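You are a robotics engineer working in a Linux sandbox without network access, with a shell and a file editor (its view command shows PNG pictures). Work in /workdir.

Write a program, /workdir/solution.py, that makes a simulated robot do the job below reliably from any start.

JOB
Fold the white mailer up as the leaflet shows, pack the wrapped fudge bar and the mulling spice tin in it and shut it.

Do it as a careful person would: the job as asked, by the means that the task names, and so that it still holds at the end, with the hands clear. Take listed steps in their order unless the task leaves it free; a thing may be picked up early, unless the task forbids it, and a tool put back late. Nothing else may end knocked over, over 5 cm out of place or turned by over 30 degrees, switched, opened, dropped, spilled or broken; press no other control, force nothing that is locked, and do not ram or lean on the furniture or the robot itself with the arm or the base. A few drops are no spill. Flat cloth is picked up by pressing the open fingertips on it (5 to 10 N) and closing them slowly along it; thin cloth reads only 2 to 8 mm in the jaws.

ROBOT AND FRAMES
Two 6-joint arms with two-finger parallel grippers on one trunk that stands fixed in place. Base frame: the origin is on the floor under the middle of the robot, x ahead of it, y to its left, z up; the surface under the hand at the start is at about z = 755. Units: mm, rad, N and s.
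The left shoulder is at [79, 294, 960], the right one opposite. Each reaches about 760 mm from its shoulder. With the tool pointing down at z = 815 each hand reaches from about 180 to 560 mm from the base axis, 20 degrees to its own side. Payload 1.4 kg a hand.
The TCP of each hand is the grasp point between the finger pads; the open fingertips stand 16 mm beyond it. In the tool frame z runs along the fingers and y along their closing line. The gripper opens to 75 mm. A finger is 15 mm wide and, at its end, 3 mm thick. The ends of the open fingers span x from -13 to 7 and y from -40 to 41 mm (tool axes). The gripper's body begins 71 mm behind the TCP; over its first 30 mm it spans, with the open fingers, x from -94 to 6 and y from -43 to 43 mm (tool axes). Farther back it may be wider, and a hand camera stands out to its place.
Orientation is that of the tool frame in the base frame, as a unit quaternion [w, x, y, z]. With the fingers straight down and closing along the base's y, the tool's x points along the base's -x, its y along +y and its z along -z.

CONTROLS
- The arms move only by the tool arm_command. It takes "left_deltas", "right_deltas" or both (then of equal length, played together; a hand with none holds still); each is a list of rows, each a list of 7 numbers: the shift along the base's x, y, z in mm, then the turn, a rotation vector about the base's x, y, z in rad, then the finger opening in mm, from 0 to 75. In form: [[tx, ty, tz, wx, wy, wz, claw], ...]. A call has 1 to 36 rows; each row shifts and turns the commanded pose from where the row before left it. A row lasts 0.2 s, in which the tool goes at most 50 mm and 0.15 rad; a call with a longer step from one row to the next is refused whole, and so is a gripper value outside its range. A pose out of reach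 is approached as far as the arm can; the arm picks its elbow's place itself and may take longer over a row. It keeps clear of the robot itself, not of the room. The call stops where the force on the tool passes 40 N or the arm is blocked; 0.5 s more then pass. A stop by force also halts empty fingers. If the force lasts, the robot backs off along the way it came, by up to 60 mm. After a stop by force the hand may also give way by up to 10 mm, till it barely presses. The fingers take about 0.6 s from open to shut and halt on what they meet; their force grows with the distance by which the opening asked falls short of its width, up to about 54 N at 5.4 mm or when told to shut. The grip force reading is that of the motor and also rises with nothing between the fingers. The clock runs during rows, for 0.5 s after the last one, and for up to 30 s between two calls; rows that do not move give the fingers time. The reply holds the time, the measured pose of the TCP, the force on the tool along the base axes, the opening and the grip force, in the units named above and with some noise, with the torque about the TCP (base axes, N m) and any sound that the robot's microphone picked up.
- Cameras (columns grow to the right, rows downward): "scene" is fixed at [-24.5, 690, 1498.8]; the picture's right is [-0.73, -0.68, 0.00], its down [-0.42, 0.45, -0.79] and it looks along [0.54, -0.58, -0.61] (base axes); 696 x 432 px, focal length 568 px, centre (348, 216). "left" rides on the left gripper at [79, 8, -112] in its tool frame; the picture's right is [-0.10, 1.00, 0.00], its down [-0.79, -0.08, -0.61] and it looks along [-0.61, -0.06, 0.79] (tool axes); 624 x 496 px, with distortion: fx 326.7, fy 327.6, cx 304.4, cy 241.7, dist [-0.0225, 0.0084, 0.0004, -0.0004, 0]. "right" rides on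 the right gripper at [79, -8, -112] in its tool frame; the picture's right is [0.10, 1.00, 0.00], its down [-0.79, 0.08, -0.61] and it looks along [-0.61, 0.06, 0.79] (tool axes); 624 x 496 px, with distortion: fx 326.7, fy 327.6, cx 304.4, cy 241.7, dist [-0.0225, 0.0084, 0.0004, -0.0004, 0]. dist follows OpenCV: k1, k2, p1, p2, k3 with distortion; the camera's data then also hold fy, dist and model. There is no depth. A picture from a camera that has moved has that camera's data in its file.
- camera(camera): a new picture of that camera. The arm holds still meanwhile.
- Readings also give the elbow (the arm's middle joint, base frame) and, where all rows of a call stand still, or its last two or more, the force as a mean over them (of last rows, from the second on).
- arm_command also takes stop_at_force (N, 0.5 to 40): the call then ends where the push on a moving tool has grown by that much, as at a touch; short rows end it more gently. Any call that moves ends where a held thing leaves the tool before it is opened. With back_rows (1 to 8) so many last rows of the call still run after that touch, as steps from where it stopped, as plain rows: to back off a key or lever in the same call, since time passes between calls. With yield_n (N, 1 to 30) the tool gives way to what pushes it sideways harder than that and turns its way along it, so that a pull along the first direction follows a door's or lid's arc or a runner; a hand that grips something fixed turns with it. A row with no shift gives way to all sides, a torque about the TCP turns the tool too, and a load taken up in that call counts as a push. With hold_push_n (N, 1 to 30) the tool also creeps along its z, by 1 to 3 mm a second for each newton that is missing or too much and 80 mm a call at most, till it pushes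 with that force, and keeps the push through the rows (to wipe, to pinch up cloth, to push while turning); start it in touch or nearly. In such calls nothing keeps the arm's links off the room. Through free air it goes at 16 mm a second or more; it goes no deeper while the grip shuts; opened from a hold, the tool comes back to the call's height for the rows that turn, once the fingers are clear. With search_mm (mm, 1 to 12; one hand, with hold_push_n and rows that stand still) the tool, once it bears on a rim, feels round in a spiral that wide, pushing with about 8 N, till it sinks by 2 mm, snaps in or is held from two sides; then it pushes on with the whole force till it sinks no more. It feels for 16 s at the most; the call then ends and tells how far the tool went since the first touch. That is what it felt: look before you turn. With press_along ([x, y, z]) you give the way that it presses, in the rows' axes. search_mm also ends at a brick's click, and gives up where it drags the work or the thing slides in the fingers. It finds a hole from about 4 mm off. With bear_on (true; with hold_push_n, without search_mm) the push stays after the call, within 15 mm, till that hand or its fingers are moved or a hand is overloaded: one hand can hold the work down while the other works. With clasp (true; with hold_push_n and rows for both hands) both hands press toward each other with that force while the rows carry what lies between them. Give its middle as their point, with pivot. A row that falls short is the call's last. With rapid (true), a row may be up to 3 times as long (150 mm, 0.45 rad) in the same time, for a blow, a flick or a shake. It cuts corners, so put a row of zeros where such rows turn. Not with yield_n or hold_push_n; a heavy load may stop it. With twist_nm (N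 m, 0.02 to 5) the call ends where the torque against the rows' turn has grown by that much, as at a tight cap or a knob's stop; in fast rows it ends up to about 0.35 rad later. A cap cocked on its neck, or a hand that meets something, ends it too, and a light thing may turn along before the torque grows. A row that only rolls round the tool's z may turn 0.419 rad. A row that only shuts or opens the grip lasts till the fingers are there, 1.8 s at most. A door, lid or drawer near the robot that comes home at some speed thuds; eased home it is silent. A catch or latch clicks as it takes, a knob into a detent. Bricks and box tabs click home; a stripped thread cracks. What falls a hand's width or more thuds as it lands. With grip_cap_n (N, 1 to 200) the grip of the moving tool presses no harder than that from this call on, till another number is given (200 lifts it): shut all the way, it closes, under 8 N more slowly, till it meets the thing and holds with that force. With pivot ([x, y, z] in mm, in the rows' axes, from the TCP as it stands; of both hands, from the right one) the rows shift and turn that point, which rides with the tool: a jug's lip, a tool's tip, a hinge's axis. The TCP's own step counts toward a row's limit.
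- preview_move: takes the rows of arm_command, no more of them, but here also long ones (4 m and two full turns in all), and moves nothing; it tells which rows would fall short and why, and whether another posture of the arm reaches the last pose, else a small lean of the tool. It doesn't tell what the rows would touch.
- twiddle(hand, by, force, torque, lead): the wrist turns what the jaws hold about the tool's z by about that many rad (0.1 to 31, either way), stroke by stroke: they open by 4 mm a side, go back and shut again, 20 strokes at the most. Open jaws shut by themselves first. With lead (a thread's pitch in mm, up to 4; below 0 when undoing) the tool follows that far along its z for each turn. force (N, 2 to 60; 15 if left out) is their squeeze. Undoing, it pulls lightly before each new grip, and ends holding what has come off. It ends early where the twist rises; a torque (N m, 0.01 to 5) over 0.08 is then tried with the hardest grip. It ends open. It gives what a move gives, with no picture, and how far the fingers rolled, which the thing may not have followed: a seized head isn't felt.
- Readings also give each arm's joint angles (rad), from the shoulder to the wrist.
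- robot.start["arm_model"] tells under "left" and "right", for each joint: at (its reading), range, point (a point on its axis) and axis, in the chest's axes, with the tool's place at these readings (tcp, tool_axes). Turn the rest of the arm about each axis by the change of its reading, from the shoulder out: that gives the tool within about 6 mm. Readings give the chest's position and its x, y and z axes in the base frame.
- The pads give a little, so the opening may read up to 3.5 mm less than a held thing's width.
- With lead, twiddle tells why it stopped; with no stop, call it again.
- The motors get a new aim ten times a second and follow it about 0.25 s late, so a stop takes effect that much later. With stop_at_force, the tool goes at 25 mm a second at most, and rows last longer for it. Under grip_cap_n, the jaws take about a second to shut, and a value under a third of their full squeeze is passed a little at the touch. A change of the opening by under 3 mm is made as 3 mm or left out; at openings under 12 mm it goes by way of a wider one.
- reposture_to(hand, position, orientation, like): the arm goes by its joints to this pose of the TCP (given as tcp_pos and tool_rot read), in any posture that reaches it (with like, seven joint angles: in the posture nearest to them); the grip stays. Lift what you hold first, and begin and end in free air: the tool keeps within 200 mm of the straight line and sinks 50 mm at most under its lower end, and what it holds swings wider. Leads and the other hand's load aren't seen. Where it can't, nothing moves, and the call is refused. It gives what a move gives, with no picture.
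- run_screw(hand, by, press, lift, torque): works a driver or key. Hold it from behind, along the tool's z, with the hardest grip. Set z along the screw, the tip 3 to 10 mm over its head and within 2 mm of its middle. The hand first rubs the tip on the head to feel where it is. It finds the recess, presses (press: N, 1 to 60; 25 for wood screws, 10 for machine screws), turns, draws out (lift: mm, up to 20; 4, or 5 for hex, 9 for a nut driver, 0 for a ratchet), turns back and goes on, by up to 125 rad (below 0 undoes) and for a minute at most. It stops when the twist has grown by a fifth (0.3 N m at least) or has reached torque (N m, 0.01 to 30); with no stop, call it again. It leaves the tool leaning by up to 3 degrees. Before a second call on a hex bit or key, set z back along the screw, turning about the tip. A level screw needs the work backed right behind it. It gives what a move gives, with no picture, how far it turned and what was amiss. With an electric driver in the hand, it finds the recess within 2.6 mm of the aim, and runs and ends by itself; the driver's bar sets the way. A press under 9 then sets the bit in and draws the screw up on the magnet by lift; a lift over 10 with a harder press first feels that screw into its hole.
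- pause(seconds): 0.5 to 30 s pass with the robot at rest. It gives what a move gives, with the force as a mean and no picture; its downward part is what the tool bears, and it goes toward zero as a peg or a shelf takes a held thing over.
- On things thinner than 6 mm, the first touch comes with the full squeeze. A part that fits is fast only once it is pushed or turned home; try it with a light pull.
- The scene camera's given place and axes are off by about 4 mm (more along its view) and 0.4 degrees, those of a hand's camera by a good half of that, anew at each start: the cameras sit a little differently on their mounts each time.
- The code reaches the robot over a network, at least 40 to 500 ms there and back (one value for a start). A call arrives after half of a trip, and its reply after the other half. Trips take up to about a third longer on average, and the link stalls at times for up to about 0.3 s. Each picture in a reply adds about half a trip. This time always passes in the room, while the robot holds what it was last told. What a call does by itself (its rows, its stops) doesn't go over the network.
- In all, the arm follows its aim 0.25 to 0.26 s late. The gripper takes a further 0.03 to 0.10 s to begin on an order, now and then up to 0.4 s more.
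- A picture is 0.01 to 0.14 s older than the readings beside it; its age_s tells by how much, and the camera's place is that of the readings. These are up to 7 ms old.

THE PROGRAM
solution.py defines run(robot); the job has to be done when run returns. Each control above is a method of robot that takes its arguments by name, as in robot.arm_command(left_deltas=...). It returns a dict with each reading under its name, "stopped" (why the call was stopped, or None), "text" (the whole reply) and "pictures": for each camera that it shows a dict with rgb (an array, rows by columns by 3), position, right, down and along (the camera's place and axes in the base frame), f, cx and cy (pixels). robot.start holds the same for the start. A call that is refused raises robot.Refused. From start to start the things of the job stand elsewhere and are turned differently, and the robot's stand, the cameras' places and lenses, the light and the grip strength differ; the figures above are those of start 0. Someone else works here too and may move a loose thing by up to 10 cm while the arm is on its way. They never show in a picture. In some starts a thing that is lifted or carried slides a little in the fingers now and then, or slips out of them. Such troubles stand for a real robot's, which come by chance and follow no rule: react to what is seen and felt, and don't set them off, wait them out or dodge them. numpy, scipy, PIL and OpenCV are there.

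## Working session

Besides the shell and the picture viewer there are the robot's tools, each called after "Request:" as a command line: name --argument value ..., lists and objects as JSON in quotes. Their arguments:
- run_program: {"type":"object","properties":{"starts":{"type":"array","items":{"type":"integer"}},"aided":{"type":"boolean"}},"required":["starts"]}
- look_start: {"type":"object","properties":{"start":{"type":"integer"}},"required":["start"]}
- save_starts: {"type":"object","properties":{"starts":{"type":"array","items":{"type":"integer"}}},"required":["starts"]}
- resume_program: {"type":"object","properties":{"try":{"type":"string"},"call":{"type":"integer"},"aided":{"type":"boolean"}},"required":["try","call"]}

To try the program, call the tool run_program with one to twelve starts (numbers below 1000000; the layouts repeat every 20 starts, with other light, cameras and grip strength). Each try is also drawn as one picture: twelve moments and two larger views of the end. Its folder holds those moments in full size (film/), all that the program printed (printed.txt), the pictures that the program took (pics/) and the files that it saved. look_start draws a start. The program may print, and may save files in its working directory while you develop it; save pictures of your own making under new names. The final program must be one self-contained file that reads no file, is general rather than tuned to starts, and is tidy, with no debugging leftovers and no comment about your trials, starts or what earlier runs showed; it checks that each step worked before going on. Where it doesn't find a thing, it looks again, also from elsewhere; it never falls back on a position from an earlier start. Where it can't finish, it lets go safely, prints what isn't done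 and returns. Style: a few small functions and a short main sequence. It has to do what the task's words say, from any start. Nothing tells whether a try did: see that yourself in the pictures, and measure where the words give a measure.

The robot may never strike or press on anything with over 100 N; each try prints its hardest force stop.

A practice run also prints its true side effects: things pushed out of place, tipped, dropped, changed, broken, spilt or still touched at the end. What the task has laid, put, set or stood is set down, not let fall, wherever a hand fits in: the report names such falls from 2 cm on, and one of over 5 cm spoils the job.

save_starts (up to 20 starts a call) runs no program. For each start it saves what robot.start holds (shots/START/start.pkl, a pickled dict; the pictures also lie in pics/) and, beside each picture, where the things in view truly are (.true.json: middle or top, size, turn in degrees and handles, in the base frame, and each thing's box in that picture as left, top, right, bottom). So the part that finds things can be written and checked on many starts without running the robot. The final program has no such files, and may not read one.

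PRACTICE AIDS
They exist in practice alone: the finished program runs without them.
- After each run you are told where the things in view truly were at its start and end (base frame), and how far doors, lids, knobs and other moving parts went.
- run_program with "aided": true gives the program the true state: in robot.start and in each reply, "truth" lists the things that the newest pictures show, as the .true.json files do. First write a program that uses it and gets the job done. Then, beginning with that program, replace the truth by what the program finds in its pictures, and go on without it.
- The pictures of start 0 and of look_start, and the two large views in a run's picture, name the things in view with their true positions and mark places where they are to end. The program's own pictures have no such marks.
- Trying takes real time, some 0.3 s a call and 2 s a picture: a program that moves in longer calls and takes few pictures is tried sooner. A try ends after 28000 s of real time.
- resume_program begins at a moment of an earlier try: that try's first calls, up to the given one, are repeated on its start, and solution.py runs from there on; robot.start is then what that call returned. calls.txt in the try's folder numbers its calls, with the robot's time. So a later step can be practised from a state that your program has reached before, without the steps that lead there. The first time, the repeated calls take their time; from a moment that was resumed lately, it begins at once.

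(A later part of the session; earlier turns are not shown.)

View /workdir/tmp/m0.png

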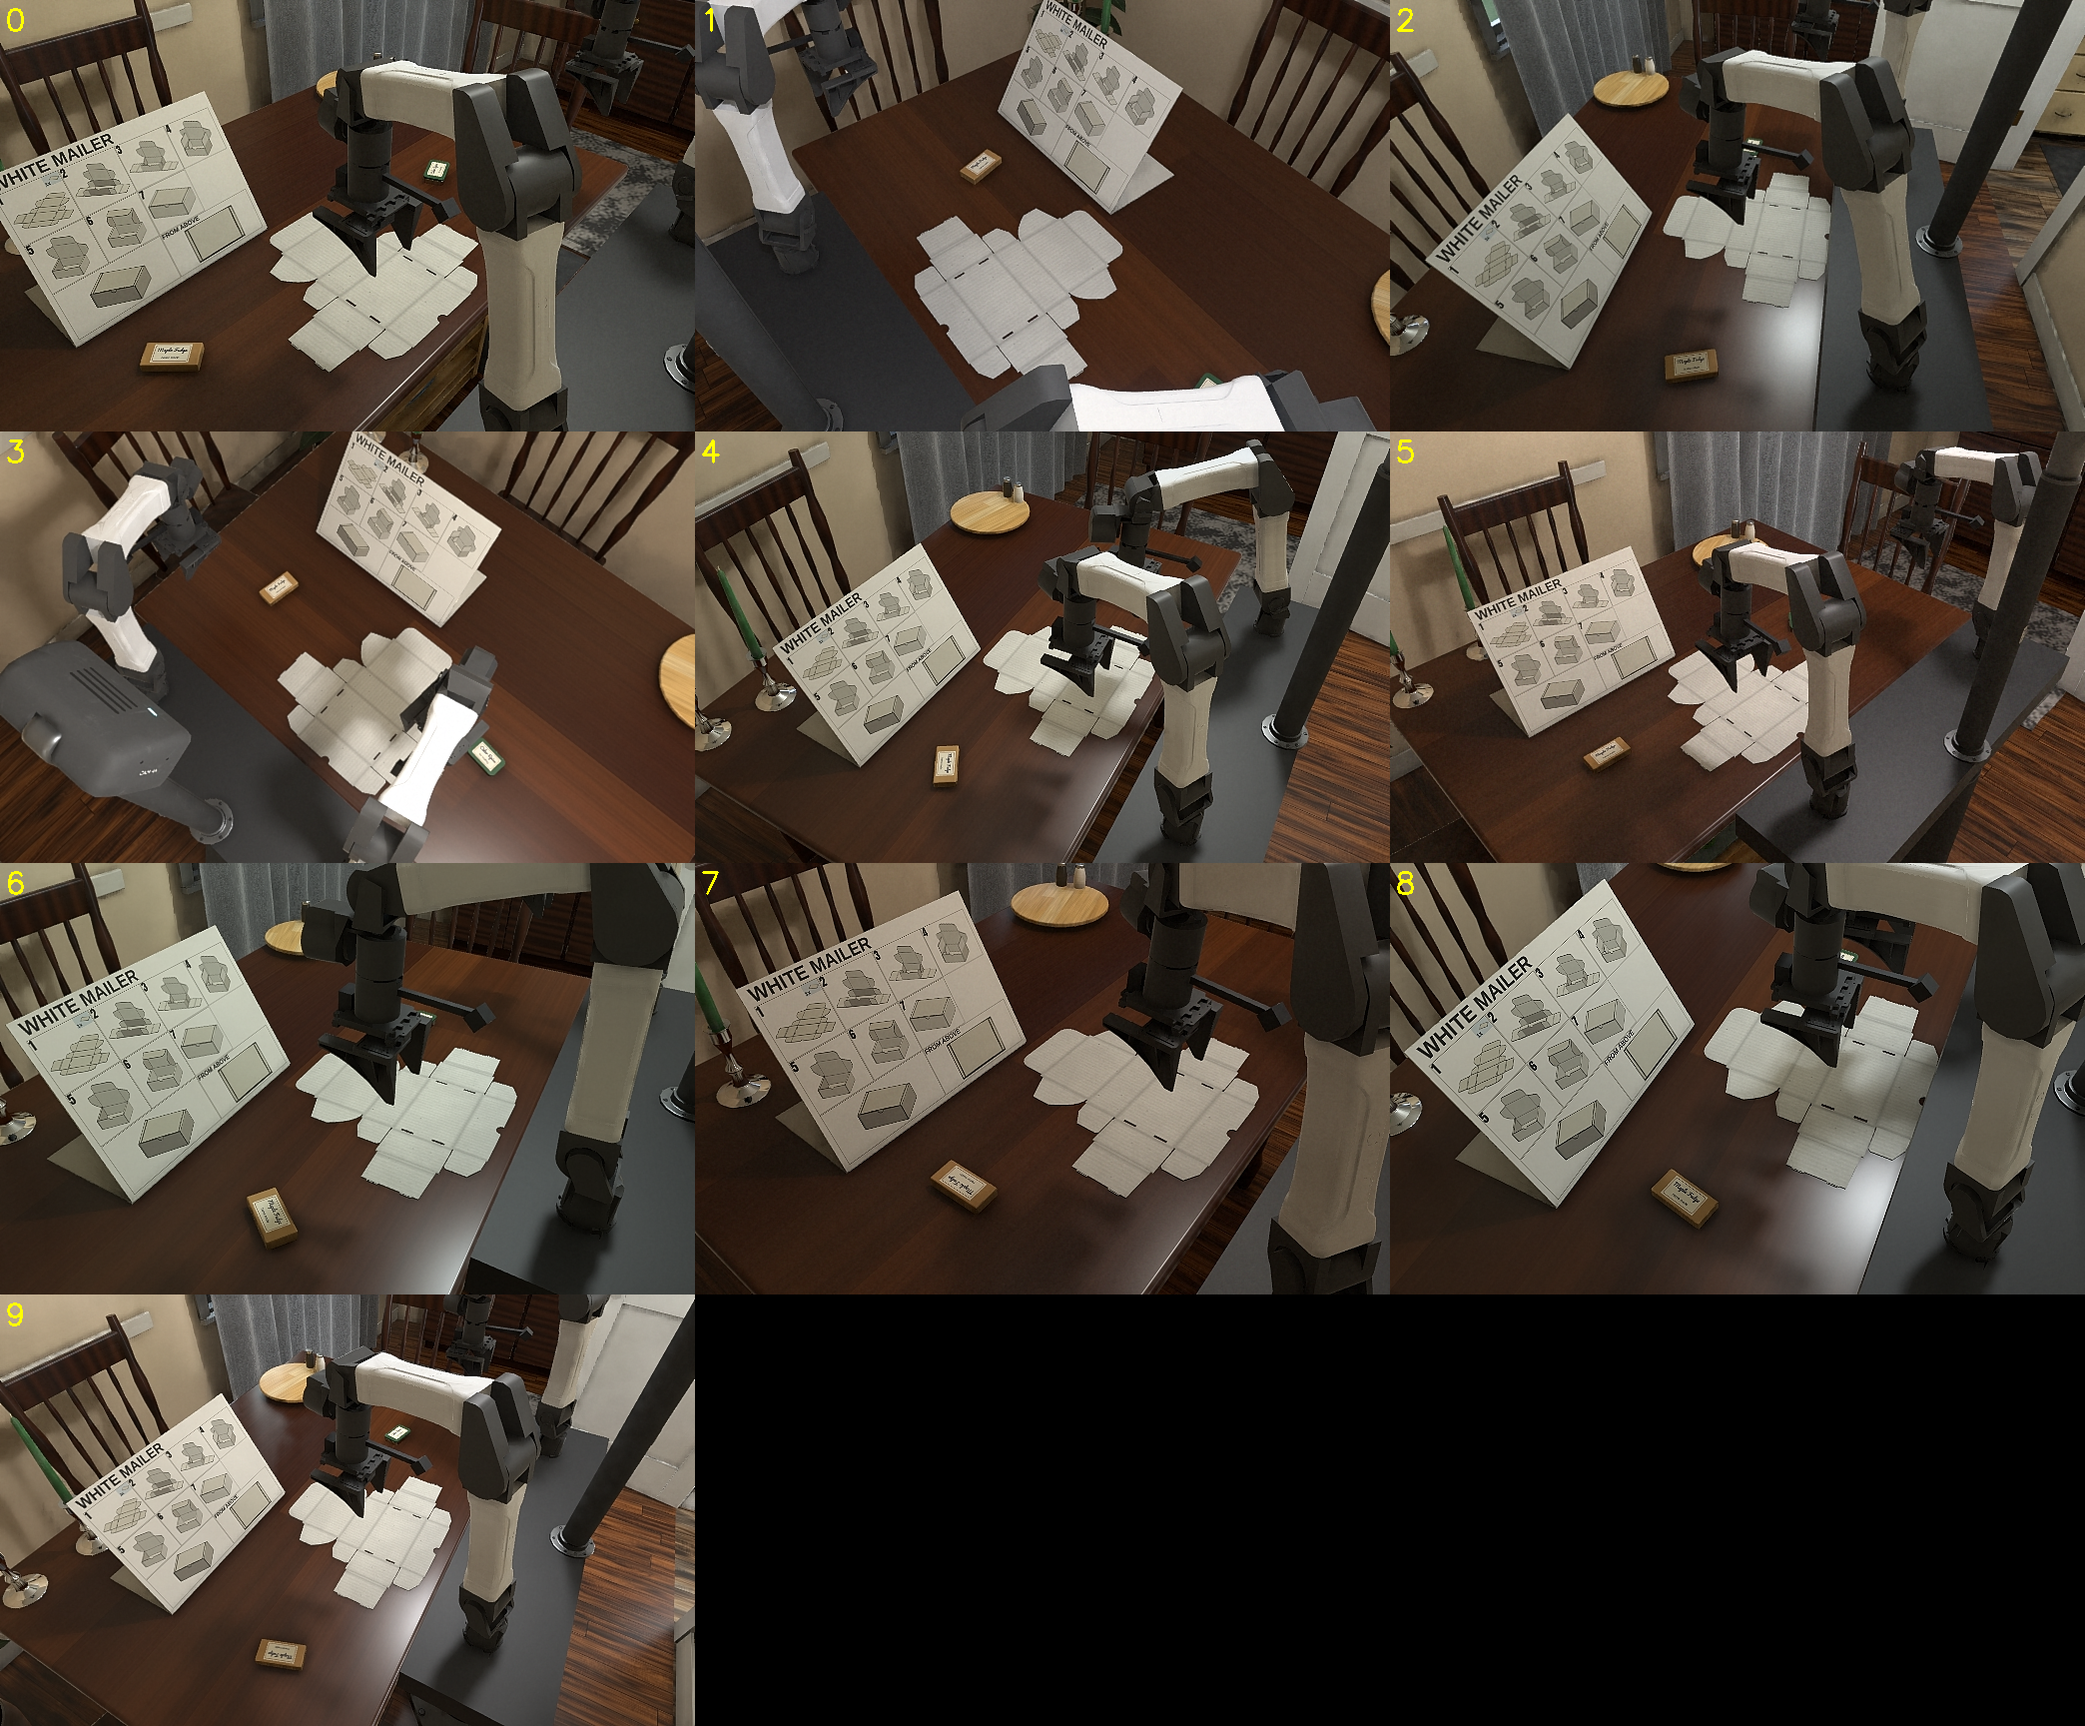

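View /workdir/tmp/m1.png

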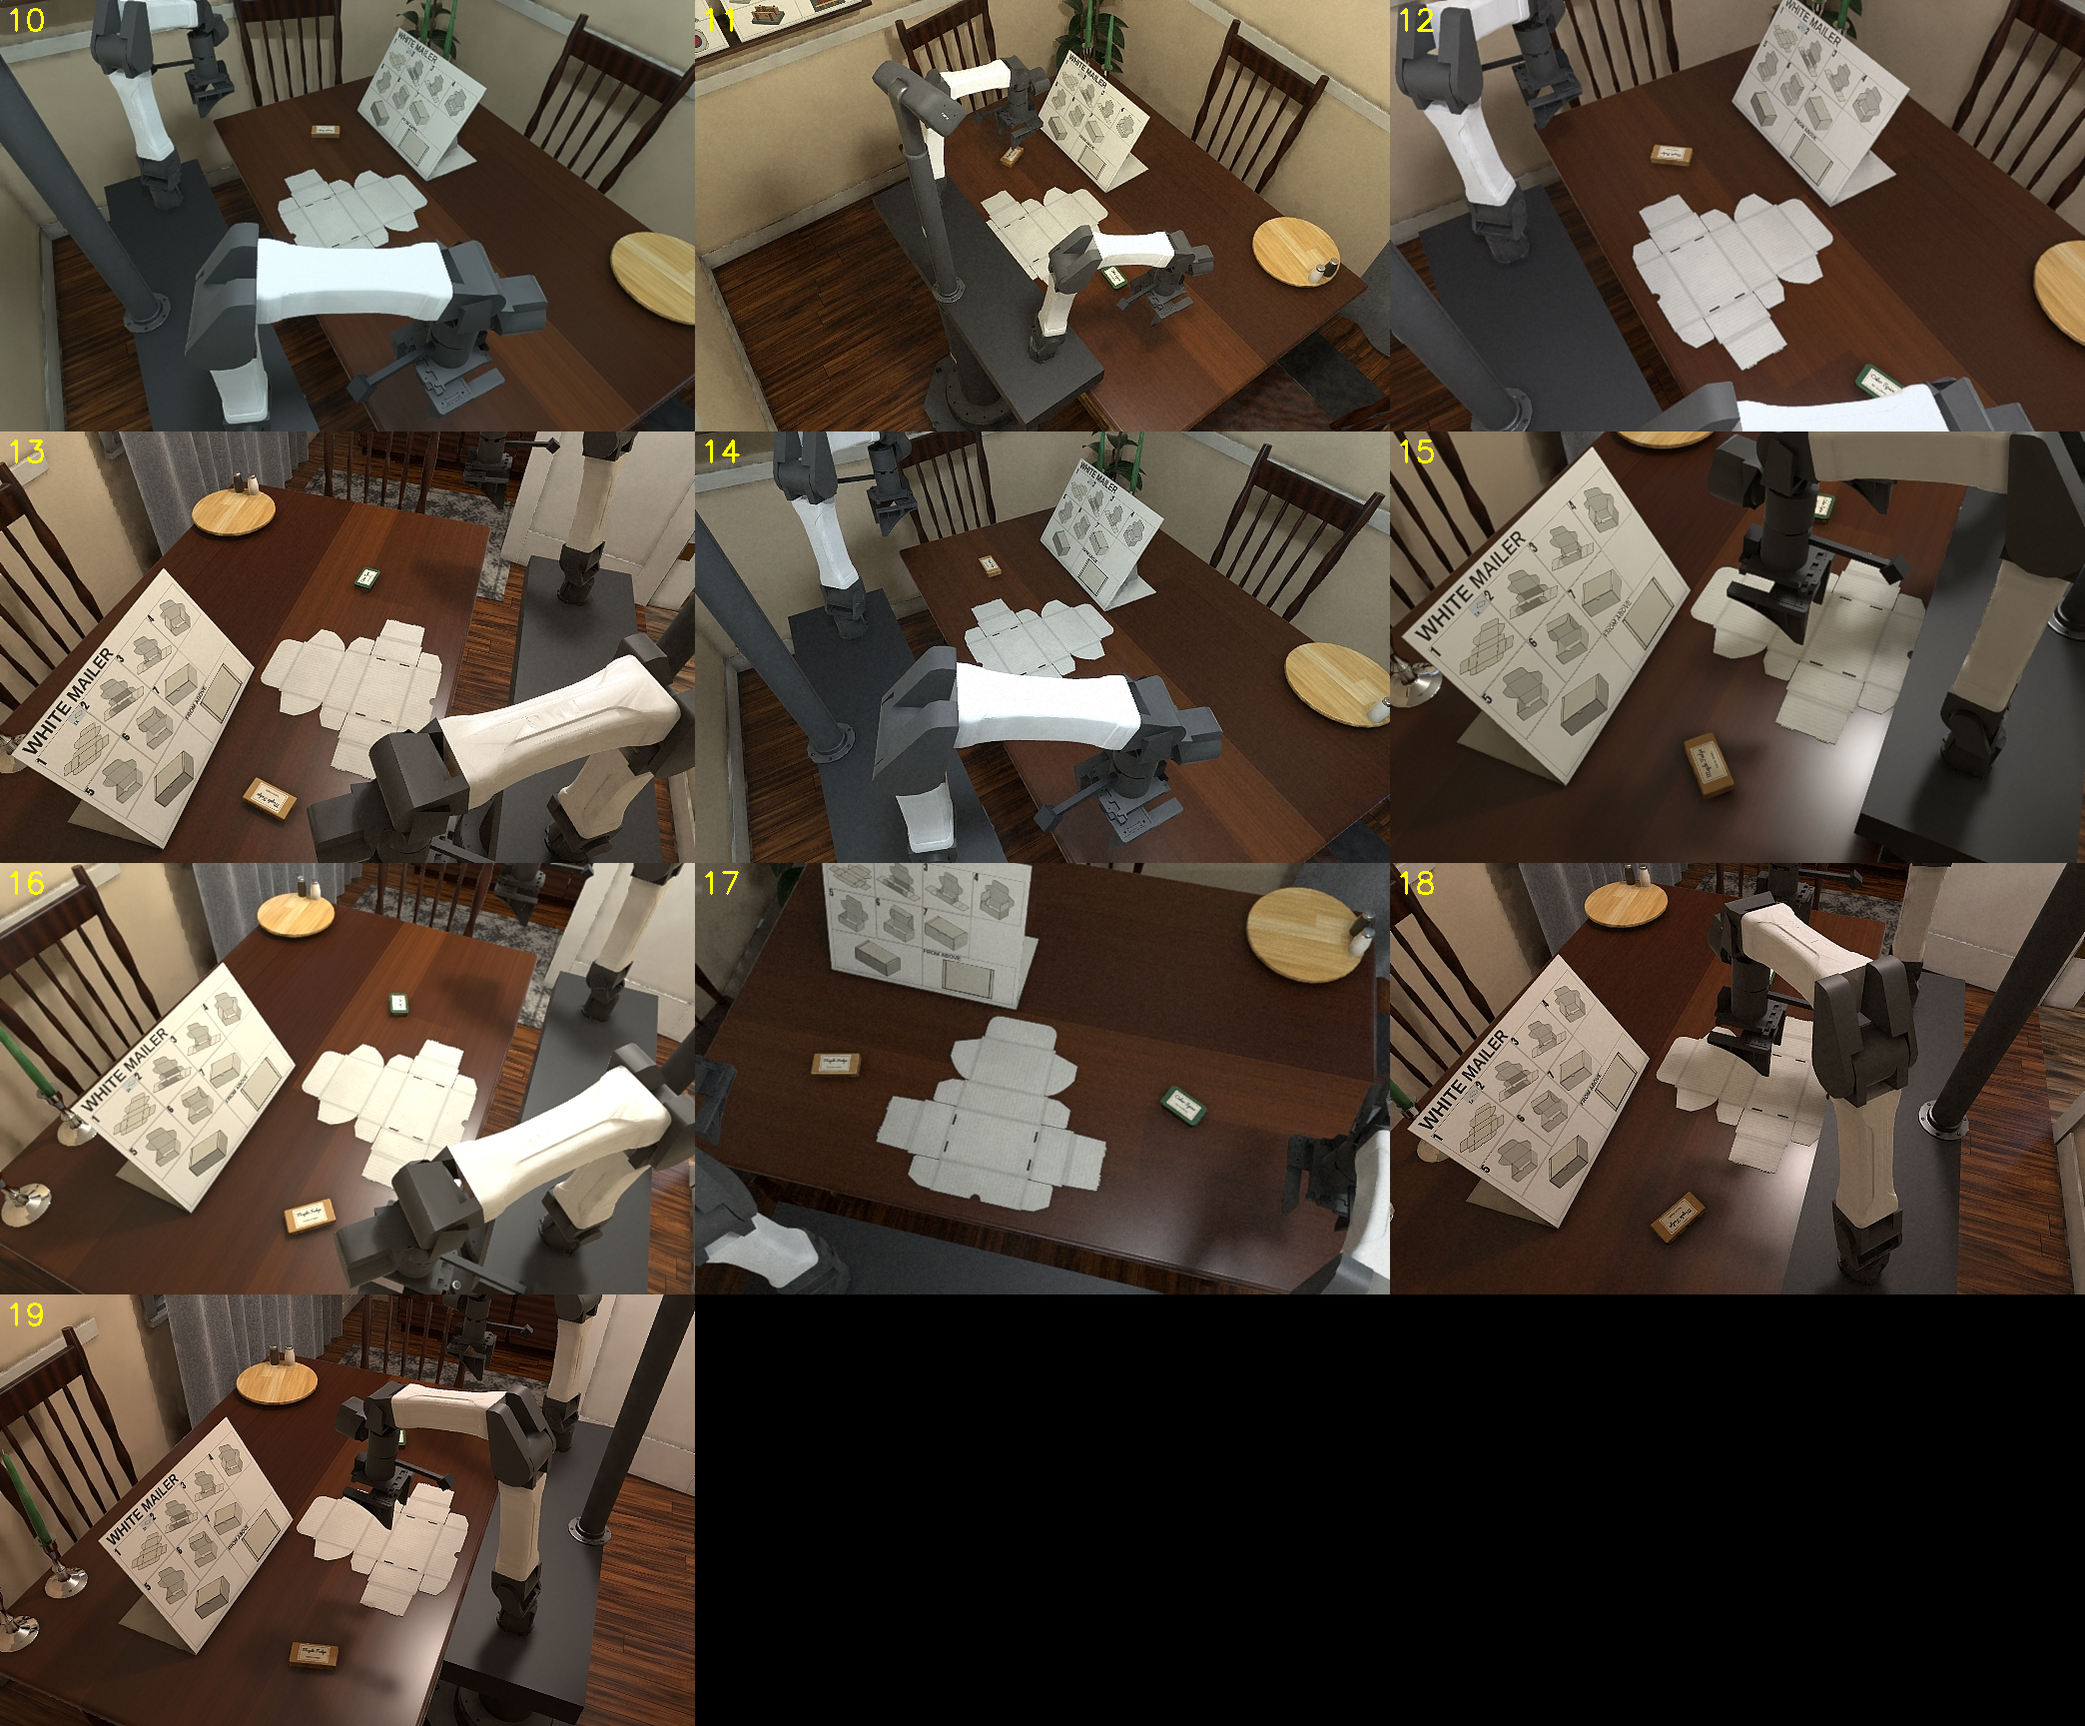

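View /workdir/tmp/a.png

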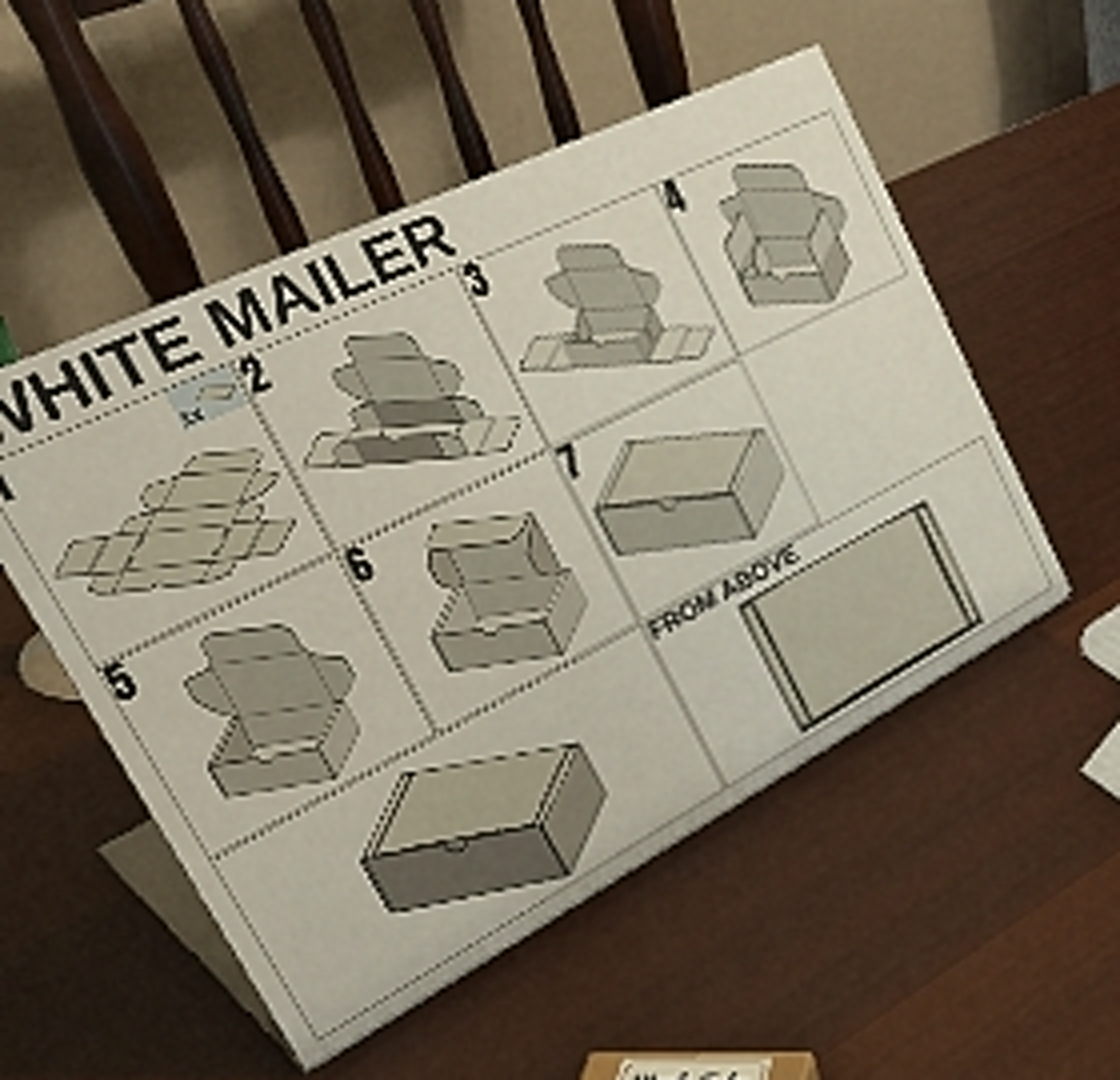

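```bash
cd /workdir; cat > tmp/geo.py <<'E'
import json,numpy as np
allp={}
for i in range(20):
    th={}
    for c in ['scene','left','right']:
        for t in json.load(open(f'shots/{i}/pics/000_{c}.true.json'))['things']: th[t['name']]=t
    c=np.array(th['white mailer']['centre']); c[2]=755
    for n,t in th.items():
        if n in('wrapped fudge bar','mulling spice tin'): continue
        d={k:((np.array(v)-c).tolist() if k in('centre','pivot','handles','top') else v) for k,v in t.items() if k not in('box','name')}
        allp.setdefault(n,[]).append(d)
for n,l in allp.items(): print(n,len(l),l[0])
E
python3 tmp/geo.py
cat > tmp/rect.py <<'E'
import cv2,numpy as np,json,sys
def rect(i,s=2.5):
    cam=json.load(open(f'shots/{i}/pics/000_scene.json'))
    im=cv2.imread(f'shots/{i}/pics/000_scene.png')
    c=[t for t in json.load(open(f'shots/{i}/pics/000_scene.true.json'))['things'] if t['name']=='white mailer'][0]['centre']
    v,u=np.mgrid[0:int(500*s),0:int(520*s)]
    P=np.stack([c[0]+320-v/s,c[1]+260-u/s,np.full(u.shape,758.)],-1)-cam['position']
    z=P@cam['along']
    return cv2.remap(im,(cam['cx']+cam['f']*(P@cam['right'])/z).astype('f4'),(cam['cy']+cam['f']*(P@cam['down'])/z).astype('f4'),cv2.INTER_CUBIC)
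cv2.imwrite('tmp/a.png',rect(12))
E
python3 tmp/rect.py
```

```text
white mailer 20 {'centre': [0.0, 0.0, 1.0], 'size': [176.0, 108.0, 3.0], 'yaw': -90.0, 'tilt': 0, 'foot_top_z': [755.0, 758.0]}
white mailer inside 20 {'top': [4.0, 0.0, 3.0], 'size': [132.0, 81.0], 'yaw': -90.0}
white mailer left front ear 20 {'centre': [-83.0, 109.0, 1.0], 'handles': [[-79.0, 127.0, 1.0]], 'moves': 'turns', 'axis': [1.0, 0.0, 0.0], 'pivot': [-85.0, 85.0, 1.0], 'now': -0.0, 'shut_open': [90.0, 0.0]}
white mailer left outer wall 20 {'centre': [0.0, 119.0, 1.0], 'moves': 'turns', 'axis': [1.0, 0.0, 0.0], 'pivot': [0.0, 88.0, 1.0], 'now': -0.0, 'shut_open': [90.0, 0.0]}
white mailer left wall top 19 {'centre': [0.0, 153.0, 1.0], 'moves': 'turns', 'axis': [1.0, 0.0, 0.0], 'pivot': [0.0, 149.0, 1.0], 'now': 0.0, 'shut_open': [90.0, 0.0]}
white mailer left inner wall 20 {'centre': [0.0, 186.0, 1.0], 'handles': [[0.0, 208.0, 1.0]], 'moves': 'turns', 'axis': [1.0, 0.0, 0.0], 'pivot': [0.0, 156.0, 1.0], 'now': 0.0, 'shut_open': [90.0, 0.0]}
white mailer front wall 13 {'centre': [-84.0, 0.0, 1.0], 'moves': 'turns', 'axis': [0.0, 1.0, 0.0], 'pivot': [-54.0, 0.0, 1.0], 'now': 0.0, 'shut_open': [90.0, 0.0]}
white mailer left back ear 15 {'centre': [83.0, 109.0, 1.0], 'handles': [[79.0, 127.0, 1.0]], 'moves': 'turns', 'axis': [1.0, 0.0, 0.0], 'pivot': [85.0, 85.0, 1.0], 'now': 0.0, 'shut_open': [90.0, 0.0]}
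white mailer back wall 13 {'centre': [85.0, 0.0, 1.0], 'moves': 'turns', 'axis': [0.0, -1.0, 0.0], 'pivot': [54.0, 0.0, 1.0], 'now': -0.0, 'shut_open': [90.0, 0.0]}
white mailer right front ear 11 {'centre': [-83.0, -109.0, 1.0], 'handles': [[-79.0, -127.0, 1.0]], 'moves': 'turns', 'axis': [-1.0, 0.0, 0.0], 'pivot': [-85.0, -85.0, 1.0], 'now': -0.0, 'shut_open': [90.0, 0.0]}
white mailer left lid wing 9 {'centre': [168.0, 99.0, 1.0], 'handles': [[178.0, 121.0, 1.0]], 'moves': 'turns', 'axis': [1.0, 0.0, 0.0], 'pivot': [166.0, 77.0, 1.0], 'now': 0.0, 'shut_open': [90.0, 0.0]}
white mailer right outer wall 13 {'centre': [0.0, -119.0, 1.0], 'moves': 'turns', 'axis': [-1.0, 0.0, 0.0], 'pivot': [0.0, -88.0, 1.0], 'now': -0.0, 'shut_open': [90.0, 0.0]}
white mailer lid 9 {'centre': [167.0, 0.0, 1.0], 'moves': 'turns', 'axis': [0.0, -1.0, 0.0], 'pivot': [115.0, 0.0, 1.0], 'now': -0.0, 'shut_open': [90.0, 0.0]}
white mailer right back ear 10 {'centre': [83.0, -109.0, 1.0], 'handles': [[79.0, -127.0, 1.0]], 'moves': 'turns', 'axis': [-1.0, 0.0, 0.0], 'pivot': [85.0, -85.0, 1.0], 'now': 0.0, 'shut_open': [90.0, 0.0]}
white mailer right inner wall 15 {'centre': [0.0, -186.0, 1.0], 'handles': [[0.0, -208.0, 1.0]], 'moves': 'turns', 'axis': [-1.0, 0.0, 0.0], 'pivot': [0.0, -156.0, 1.0], 'now': 0.0, 'shut_open': [90.0, 0.0]}
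white mailer right wall top 10 {'centre': [0.0, -153.0, 1.0], 'moves': 'turns', 'axis': [-1.0, 0.0, 0.0], 'pivot': [0.0, -149.0, 1.0], 'now': 0.0, 'shut_open': [90.0, 0.0]}
white mailer tuck flap 2 {'centre': [247.0, 0.0, 1.0], 'handles': [[266.0, 0.0, 1.0]], 'moves': 'turns', 'axis': [0.0, -1.0, 0.0], 'pivot': [220.0, 0.0, 1.0], 'now': -0.0, 'shut_open': [90.0, 0.0]}
white mailer right lid wing 1 {'centre': [168.0, -99.0, 1.0], 'handles': [[178.0, -121.0, 1.0]], 'moves': 'turns', 'axis': [-1.0, 0.0, 0.0], 'pivot': [166.0, -77.0, 1.0], 'now': 0.0, 'shut_open': [90.0, 0.0]}
leaflet 1 {'centre': [415.0, 220.0, 133.0], 'size': [420.0, 193.0, 265.0], 'yaw': -90.0, 'tilt': 0, 'foot_top_z': [755.0, 1020.0]}
```

View /workdir/tmp/a.png

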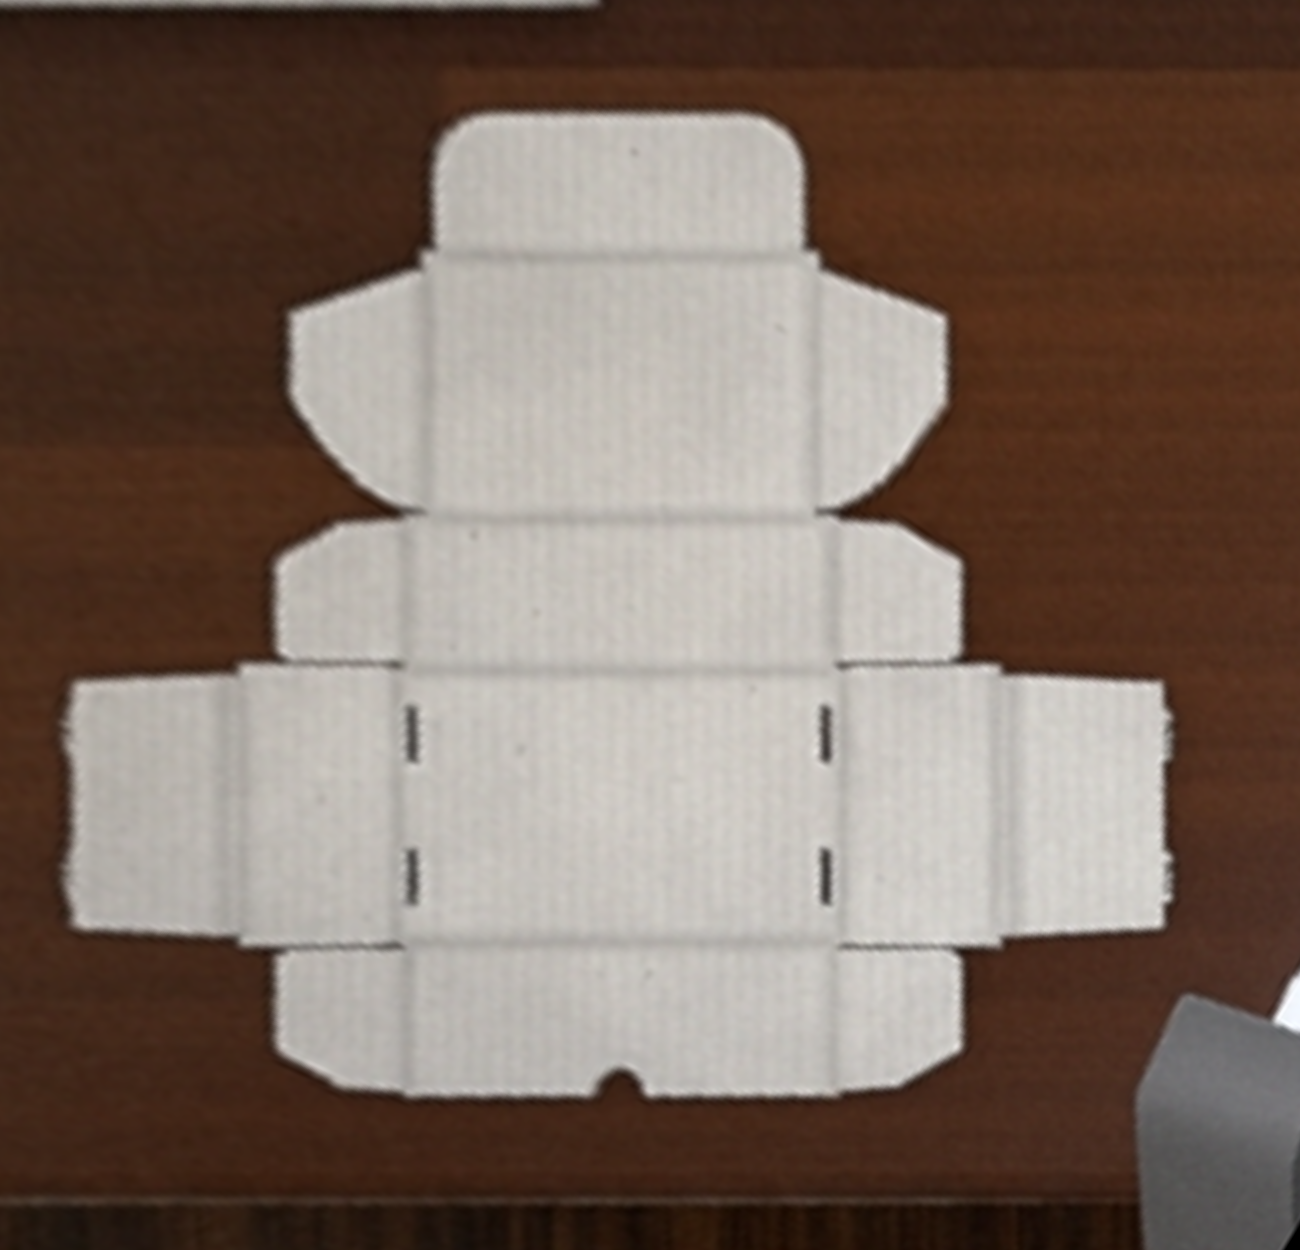

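```bash
cd /workdir; cat > solution.py <<'E'
import numpy as np, time
def show(tag, r):
    print(tag, r['time_s'], r['left_tcp_pos'], r['left_tool_rot'], r['left_wrist_force'], r['left_width'], '|', r['right_tcp_pos'], r['right_tool_rot'], list(r['pictures']), r['stopped'])
def run(robot):
    print([a for a in dir(robot) if not a.startswith('_')])
    show('start', robot.start)
    r = robot.arm_command(left_deltas=[[0,0,0,0,0,0,75]]); show('zero', r); print(r['text']); print(r.keys())
    r = robot.arm_command(left_deltas=[[0,0,0,0,0,0,75]]); show('zero', r)
    r = robot.arm_command(left_deltas=[[12,-30,-10,0,0,0,75]]*10); show('move', r)
    for i in range(3):
        r = robot.arm_command(left_deltas=[[0,0,0,0,0,0,75]]); show('zero', r)
    for i in range(6):
        r = robot.arm_command(left_deltas=[[2,0,0,0,0,0,75]]); show('+2x', r)
    for i in range(6):
        r = robot.arm_command(left_deltas=[[-2,0,0,0,0,0,75]]); show('-2x', r)
    for i in range(4):
        r = robot.arm_command(left_deltas=[[0,0,2,0,0,0,75]]); show('+2z', r)
    for i in range(4):
        r = robot.arm_command(left_deltas=[[0,0,-2,0,0,0,75]]); show('-2z', r)
    r = robot.camera(camera='left'); show('cam', r); print(r['text']); print(r.get('truth'))
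    print(robot.preview_move(left_deltas=[[400,0,0,0,0,0,75]]))
E
```

```text
(no output)
```

Request:
run_program --starts '[1]' --aided true

```text
start 1: the program crashed; ended at 27 s after 27 calls; force stops 0; side effects: none; picture: runs/002_start1/film.png
truly, at the start (base frame, mm): white mailer middle [325.0, 80.0, 756.0], turned -90.0 degrees; wrapped fudge bar middle [493.0, 380.0, 764.0], turned 13.0 degrees; white mailer inside top [329.0, 80.0, 758.0], turned -90.0 degrees; mulling spice tin middle [490.0, -304.0, 764.0], turned -168.0 degrees; white mailer left inner wall middle [325.0, 266.0, 756.0], turned to 0.0 degrees (shut 90.0, open 0.0); white mailer left wall top middle [325.0, 233.0, 756.0], turned to 0.0 degrees (shut 90.0, open 0.0); white mailer right inner wall middle [325.0, -106.0, 756.0], turned to 0.0 degrees (shut 90.0, open 0.0); white mailer left front ear middle [242.0, 189.0, 756.0], turned to -0.0 degrees (shut 90.0, open 0.0); white mailer left outer wall middle [325.0, 199.0, 756.0], turned to -0.0 degrees (shut 90.0, open 0.0); white mailer right wall top middle [325.0, -73.0, 756.0], turned to 0.0 degrees (shut 90.0, open 0.0); white mailer left back ear middle [408.0, 189.0, 756.0], turned to 0.0 degrees (shut 90.0, open 0.0); white mailer right outer wall middle [325.0, -39.0, 756.0], turned to -0.0 degrees (shut 90.0, open 0.0)
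truly, at the end (base frame, mm): white mailer middle [325.0, 80.0, 756.0], turned -90.0 degrees; wrapped fudge bar middle [493.0, 380.0, 764.0], turned 13.0 degrees; white mailer inside top [329.0, 80.0, 758.0], turned -90.0 degrees; mulling spice tin middle [490.0, -304.0, 764.0], turned -168.0 degrees; white mailer left outer wall middle [325.0, 199.0, 756.0], turned to -0.0 degrees (shut 90.0, open 0.0); white mailer left wall top middle [325.0, 233.0, 756.0], turned to 0.0 degrees (shut 90.0, open 0.0); white mailer left back ear middle [408.0, 189.0, 756.0], turned to 0.0 degrees (shut 90.0, open 0.0); white mailer left inner wall middle [325.0, 266.0, 756.0], turned to 0.0 degrees (shut 90.0, open 0.0); white mailer left front ear middle [242.0, 189.0, 756.0], turned to -0.0 degrees (shut 90.0, open 0.0); white mailer back wall middle [410.0, 80.0, 756.0], turned to -0.0 degrees (shut 90.0, open 0.0); white mailer left lid wing middle [493.0, 179.0, 756.0], turned to 0.0 degrees (shut 90.0, open 0.0); white mailer front wall middle [241.0, 80.0, 756.0], turned to 0.0 degrees (shut 90.0, open 0.0); white mailer lid middle [492.0, 80.0, 756.0], turned to -0.0 degrees (shut 90.0, open 0.0); white mailer right back ear middle [408.0, -29.0, 756.0], turned to 0.0 degrees (shut 90.0, open 0.0); white mailer right outer wall middle [325.0, -39.0, 756.0], turned to -0.0 degrees (shut 90.0, open 0.0); white mailer tuck flap middle [572.0, 80.0, 756.0], turned to -0.0 degrees (shut 90.0, open 0.0)
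truly, parts that move: white mailer left inner wall turns from 90 (shut) to 0 (open) degrees: 0 at the start, 0 to 0 on the way, 0 at the end; white mailer left wall top turns from 90 (shut) to 0 (open) degrees: 0 at the start, 0 to 0 on the way, 0 at the end; white mailer right inner wall turns from 90 (shut) to 0 (open) degrees: 0 at the start, 0 to 0 on the way, 0 at the end; white mailer left front ear turns from 90 (shut) to 0 (open) degrees: -0 at the start, -0 to -0 on the way, -0 at the end; white mailer left outer wall turns from 90 (shut) to 0 (open) degrees: -0 at the start, -0 to -0 on the way, -0 at the end; white mailer right wall top turns from 90 (shut) to 0 (open) degrees: 0 at the start, 0 to 0 on the way, 0 at the end; white mailer left back ear turns from 90 (shut) to 0 (open) degrees: 0 at the start, 0 to 0 on the way, 0 at the end; white mailer right outer wall turns from 90 (shut) to 0 (open) degrees: -0 at the start, -0 to -0 on the way, -0 at the end
.9 [363.9, 189.5, 917.0] [0.0, 0.0, 1.0, 0.001] [1.3, -0.7, 0.9] 75.0 | [285.7, -428.7, 965.4] [0.0, 0.003, 1.0, -0.007] [] None
-2x 15.8 [360.7, 190.1, 914.7] [-0.005, 0.0, 1.0, 0.003] [4.9, -1.4, 0.0] 75.0 | [285.7, -428.7, 965.4] [0.0, 0.003, 1.0, -0.007] [] None
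-2x 16.8 [358.5, 190.6, 914.2] [-0.007, 0.0, 1.0, 0.003] [2.8, -0.3, 0.5] 75.0 | [285.7, -428.7, 965.4] [0.0, 0.003, 1.0, -0.007] [] None
-2x 17.8 [356.3, 191.2, 913.7] [-0.007, 0.001, 1.0, 0.003] [2.5, -1.6, 0.0] 75.0 | [285.7, -428.7, 965.4] [0.0, 0.003, 1.0, -0.007] [] None
-2x 18.7 [354.6, 191.3, 913.6] [-0.007, 0.001, 1.0, 0.003] [3.2, 0.4, 0.1] 75.0 | [285.7, -428.7, 965.4] [0.0, 0.003, 1.0, -0.007] [] None
+2z 19.6 [354.1, 191.3, 914.6] [-0.007, 0.001, 1.0, 0.003] [0.2, 0.7, -0.7] 75.0 | [285.7, -428.7, 965.4] [0.0, 0.002, 1.0, -0.007] [] None
+2z 20.8 [353.2, 191.6, 915.0] [-0.009, 0.0, 1.0, 0.004] [0.0, 0.2, -1.6] 75.0 | [285.7, -428.7, 965.4] [0.0, 0.003, 1.0, -0.007] [] None
+2z 21.8 [352.0, 192.1, 916.4] [-0.01, 0.0, 1.0, 0.004] [0.3, -0.5, -1.3] 75.0 | [285.7, -428.7, 965.4] [0.0, 0.003, 1.0, -0.007] [] None
+2z 22.7 [352.2, 192.6, 918.5] [-0.011, 0.0, 1.0, 0.004] [-0.5, 0.3, -0.5] 75.0 | [285.7, -428.7, 965.4] [0.0, 0.003, 1.0, -0.007] [] None
-2z 23.6 [352.5, 191.8, 918.4] [-0.01, 0.0, 1.0, 0.003] [1.1, 0.0, -0.1] 75.0 | [285.7, -428.7, 965.4] [0.0, 0.003, 1.0, -0.007] [] None
-2z 24.5 [353.7, 191.8, 918.1] [-0.007, 0.0, 1.0, 0.003] [3.4, -0.3, -0.1] 75.0 | [285.7, -428.7, 965.4] [0.0, 0.002, 1.0, -0.007] [] None
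-2z 25.4 [354.6, 191.6, 917.1] [-0.005, 0.0, 1.0, 0.003] [1.4, -0.4, 0.4] 75.0 | [285.7, -428.7, 965.4] [0.0, 0.003, 1.0, -0.007] [] None
-2z 26.4 [353.8, 191.6, 915.0] [-0.006, 0.0, 1.0, 0.003] [-0.8, -0.7, -0.5] 75.0 | [285.7, -428.7, 965.4] [0.0, 0.003, 1.0, -0.007] [] None
Traceback (most recent call last):
  File "solution.py", line 20, in run
    r = robot.camera(camera='left'); show('cam', r); print(r['text']); print(r.get('truth'))
                                     ~~~~^^^^^^^^^^
  File "solution.py", line 3, in show
    print(tag, r['time_s'], r['left_tcp_pos'], r['left_tool_rot'], r['left_wrist_force'], r['left_width'], '|', r['right_tcp_pos'], r['right_tool_rot'], list(r['pictures']), r['stopped'])
               ~^^^^^^^^^^
KeyError: 'time_s'
```

```bash
cd /workdir; ls
```

```text
pics
runs
shots
solution.py
start0
tmp
```

```bash
cd /workdir; ls -R runs | head -40; cat runs/002_start1/printed.txt | cut -c1-900; head -5 runs/002_start1/calls.txt
```

```text
runs:
002_start1

runs/002_start1:
calls.txt
film
film.png
pics
printed.txt
solution.py

runs/002_start1/film:
00_0s.png
01_0s.png
02_5s.png
03_5s.png
04_11s.png
05_11s.png
06_17s.png
07_17s.png
08_23s.png
09_23s.png
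10_27s.png
11_27s.png

runs/002_start1/pics:
000_left.json
000_left.png
000_right.json
000_right.png
000_scene.json
000_scene.png
031_left.json
031_left.png
['Refused', 'start']
start 0.0 [234.1, 491.9, 1015.9] [-0.002, 0.0, 1.0, 0.004] [0.0, 0.0, -0.6] 75.0 | [285.7, -428.7, 965.4] [0.0, 0.003, 1.0, -0.007] ['scene', 'right', 'left'] None
zero 0.8 [234.2, 491.9, 1015.8] [-0.001, 0.0, 1.0, 0.004] [0.3, 0.5, -1.2] 75.0 | [285.7, -428.7, 965.4] [0.0, 0.003, 1.0, -0.007] [] None
time_s: 0.8
left_tcp_pos: [234.2, 491.9, 1015.8]
left_tool_rot: [-0.001, 0.0, 1.0, 0.004]
left_wrist_force: [0.3, 0.5, -1.2]
left_mean force: [0.0, -0.06, -0.1]
left_torque: [-0.01, 0.03, -0.02]
left_width: 75.0
left_finger_force: 0.2
left_joint angles: [-0.716, 0.075, 0.0, 1.606, 1.457, 1.58, -0.717]
left_elbow: [90.1, 326.1, 1223.0]
right_tcp_pos: [285.7, -428.7, 965.4]
right_tool_rot: [0.0, 0.003, 1.0, -0.007]
right_wrist_force: [-0.3, 0.1, 0.2]
right_mean force: [-0.29, 0.15, -0.3]
right_torque: [0.02, 0.0, 0.0]
right_width: 75.0
right_finger_force: 0.2
right_joint angles: [-0.438, 0.098, 0.0, 1.782, 1.257, 1.583, -0.435]
right_elbow: [101.0, -319.0, 1223.0]
left joints allow a turn about the tool's z of: [1.222, -2.967]
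chest position: [0.1, 0.2, 960.1]
chest axes: [[1.0, 0.0, 0.0], [0.0, 1.0, 0.0], [0.0, 0.0, 1.0]]
dict_keys(['stopped', 'text', 'time_s', 'left_tcp_pos', 'left_tool_rot', 'left_wrist_force', 'left_mean force', 'left_torque', 'left_width', 'left_finger_force', 'left_joint angles', 'left_elbow', 'right_tcp_pos', 'right_tool_rot', 'right_wrist_force', 'right_mean force', 'right_torque', 'right_width', 'right_finger_force', 'right_joint angles', 'right_elbow', "left joints allow a turn about the tool's z of", 'chest position', 'chest axes', 'truth', 'pictures'])
zero 1.8 [234.2, 491.9, 1015.8] [-0.001, 0.0, 1.0, 0.004] [-1.0, 0.0, -0.6] 75.0 | [285.7, -428.7, 965.4] [0.0, 0.003, 1.0, -0.007] [] None
move 4.5 [351.9, 192.0, 917.3] [-0.002, 0.001, 1.0, 0.001] [-3.6, 1.3, -1.2] 75.0 | [285.7, -428.7, 965.4] [0.0, 0.003, 1.0, -0.007] [] None
zero 5.5 [352.1, 192.1, 917.3] [-0.002, 0.001, 1.0, 0.001] [-1.9, 0.2, -0.9] 75.0 | [285.7, -428.7, 965.4] [0.0, 0.003, 1.0, -0.007] [] None
zero 6.4 [352.2, 192.0, 917.3] [-0.002, 0.001, 1.0, 0.001] [-1.4, 0.7, -0.3] 75.0 | [285.7, -428.7, 965.4] [0.0, 0.003, 1.0, -0.007] [] None
zero 7.3 [352.2, 192.0, 917.3] [-0.002, 0.001, 1.0, 0.001] [-2.3, 0.8, -0.6] 75.0 | [285.7, -428.7, 965.4] [0.0, 0.003, 1.0, -0.007] [] None
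+2x 8.2 [354.8, 191.9, 917.1] [-0.001, 0.001, 1.0, 0.001] [-2.3, 0.4, 0.3] 75.0 | [285.7, -428.7, 965.4] [0.0, 0.003, 1.0, -0.007] [] None
+2x 9.2 [356.5, 191.2, 917.1] [0.0, 0.001, 1.0, 0.001] [-3.6, 1.3, -0.4] 75.0 | [285.7, -428.7, 965.4] [0.0, 0.003, 1.0, -0.007] [] None
+2x 10.2 [358.8, 191.1, 916.9] [0.0, 0.0, 1.0, 0.001] [-3.6, 0.4, -0.9] 75.0 | [285.7, -428.7, 965.4] [0.0, 0.003, 1.0, -0.007] [] None
+2x 11.1 [361.0, 190.7, 916.9] [0.0, -0.001, 1.0, 0.001] [-2.9, 0.4, -0.9] 75.0 | [285.7, -428.7, 965.4] [0.0, 0.003, 1.0, -0.007] [] None
+2x 12.1 [363.0, 190.1, 917.0] [0.001, -0.001, 1.0, 0.0] [-2.3, 0.5, -1.1] 75.0 | [285.7, -428.7, 965.4] [0.0, 0.003, 1.0, -0.007] [] None
+2x 13.0 [364.4, 189.9, 917.0] [0.0, -0.001, 1.0, 0.001] [-4.0, 0.5, -0.9] 75.0 | [285.7, -428.7, 965.4] [0.0, 0.003, 1.0, -0.007] [] None
-2x 13.9 [364.5, 189.7, 917.3] [0.001, -0.001, 1.0, 0.0] [0.6, -0.6, 0.3] 75.0 | [285.7, -428.7, 965.4] [0.0, 0.003, 1.0, -0.007] [] None
-2x 14.9 [363.9, 189.5, 917.0] [0.0, 0.0, 1.0, 0.001] [1.3, -0.7, 0.9] 75.0 | [285.7, -428.7, 965.4] [0.0, 0.003, 1.0, -0.007] [] None
-2x 15.8 [360.7, 190.1, 914.7] [-0.005, 0.0, 1.0, 0.003] [4.9, -1.4, 0.0] 75.0 | [285.7, -428.7, 965.4] [0.0, 0.003, 1.0, -0.007] [] None
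-2x 16.8 [358.5, 190.6, 914.2] [-0.007, 0.0, 1.0, 0.003] [2.8, -0.3, 0.5] 75.0 | [285.7, -428.7, 965.4] [0.0, 0.003, 1.0, -0.007] [] None
-2x 17.8 [356.3, 191.2, 913.7] [-0.007, 0.001, 1.0, 0.003] [2.5, -1.6, 0.0] 75.0 | [285.7, -428.7, 965.4] [0.0, 0.003, 1.0, -0.007] [] None
-2x 18.7 [354.6, 191.3, 913.6] [-0.007, 0.001, 1.0, 0.003] [3.2, 0.4, 0.1] 75.0 | [285.7, -428.7, 965.4] [0.0, 0.003, 1.0, -0.007] [] None
+2z 19.6 [354.1, 191.3, 914.6] [-0.007, 0.001, 1.0, 0.003] [0.2, 0.7, -0.7] 75.0 | [285.7, -428.7, 965.4] [0.0, 0.002, 1.0, -0.007] [] None
+2z 20.8 [353.2, 191.6, 915.0] [-0.009, 0.0, 1.0, 0.004] [0.0, 0.2, -1.6] 75.0 | [285.7, -428.7, 965.4] [0.0, 0.003, 1.0, -0.007] [] None
+2z 21.8 [352.0, 192.1, 916.4] [-0.01, 0.0, 1.0, 0.004] [0.3, -0.5, -1.3] 75.0 | [285.7, -428.7, 965.4] [0.0, 0.003, 1.0, -0.007] [] None
+2z 22.7 [352.2, 192.6, 918.5] [-0.011, 0.0, 1.0, 0.004] [-0.5, 0.3, -0.5] 75.0 | [285.7, -428.7, 965.4] [0.0, 0.003, 1.0, -0.007] [] None
-2z 23.6 [352.5, 191.8, 918.4] [-0.01, 0.0, 1.0, 0.003] [1.1, 0.0, -0.1] 75.0 | [285.7, -428.7, 965.4] [0.0, 0.003, 1.0, -0.007] [] None
-2z 24.5 [353.7, 191.8, 918.1] [-0.007, 0.0, 1.0, 0.003] [3.4, -0.3, -0.1] 75.0 | [285.7, -428.7, 965.4] [0.0, 0.002, 1.0, -0.007] [] None
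-2z 25.4 [354.6, 191.6, 917.1] [-0.005, 0.0, 1.0, 0.003] [1.4, -0.4, 0.4] 75.0 | [285.7, -428.7, 965.4] [0.0, 0.003, 1.0, -0.007] [] None
-2z 26.4 [353.8, 191.6, 915.0] [-0.006, 0.0, 1.0, 0.003] [-0.8, -0.7, -0.5] 75.0 | [285.7, -428.7, 965.4] [0.0, 0.003, 1.0, -0.007] [] None
Traceback (most recent call last):
  File "solution.py", line 20, in run
    r = robot.camera(camera='left'); show('cam', r); print(r['text']); print(r.get('truth'))
                                     ~~~~^^^^^^^^^^
  File "solution.py", line 3, in show
    print(tag, r['time_s'], r['left_tcp_pos'], r['left_tool_rot'], r['left_wrist_force'], r['left_width'], '|', r['right_tcp_pos'], r['right_tool_rot'], list(r['pictures']), r['stopped'])
               ~^^^^^^^^^^
KeyError: 'time_s'
1 0.8 s arm_command
2 1.8 s arm_command
3 4.5 s arm_command
4 5.5 s arm_command
5 6.4 s arm_command
```

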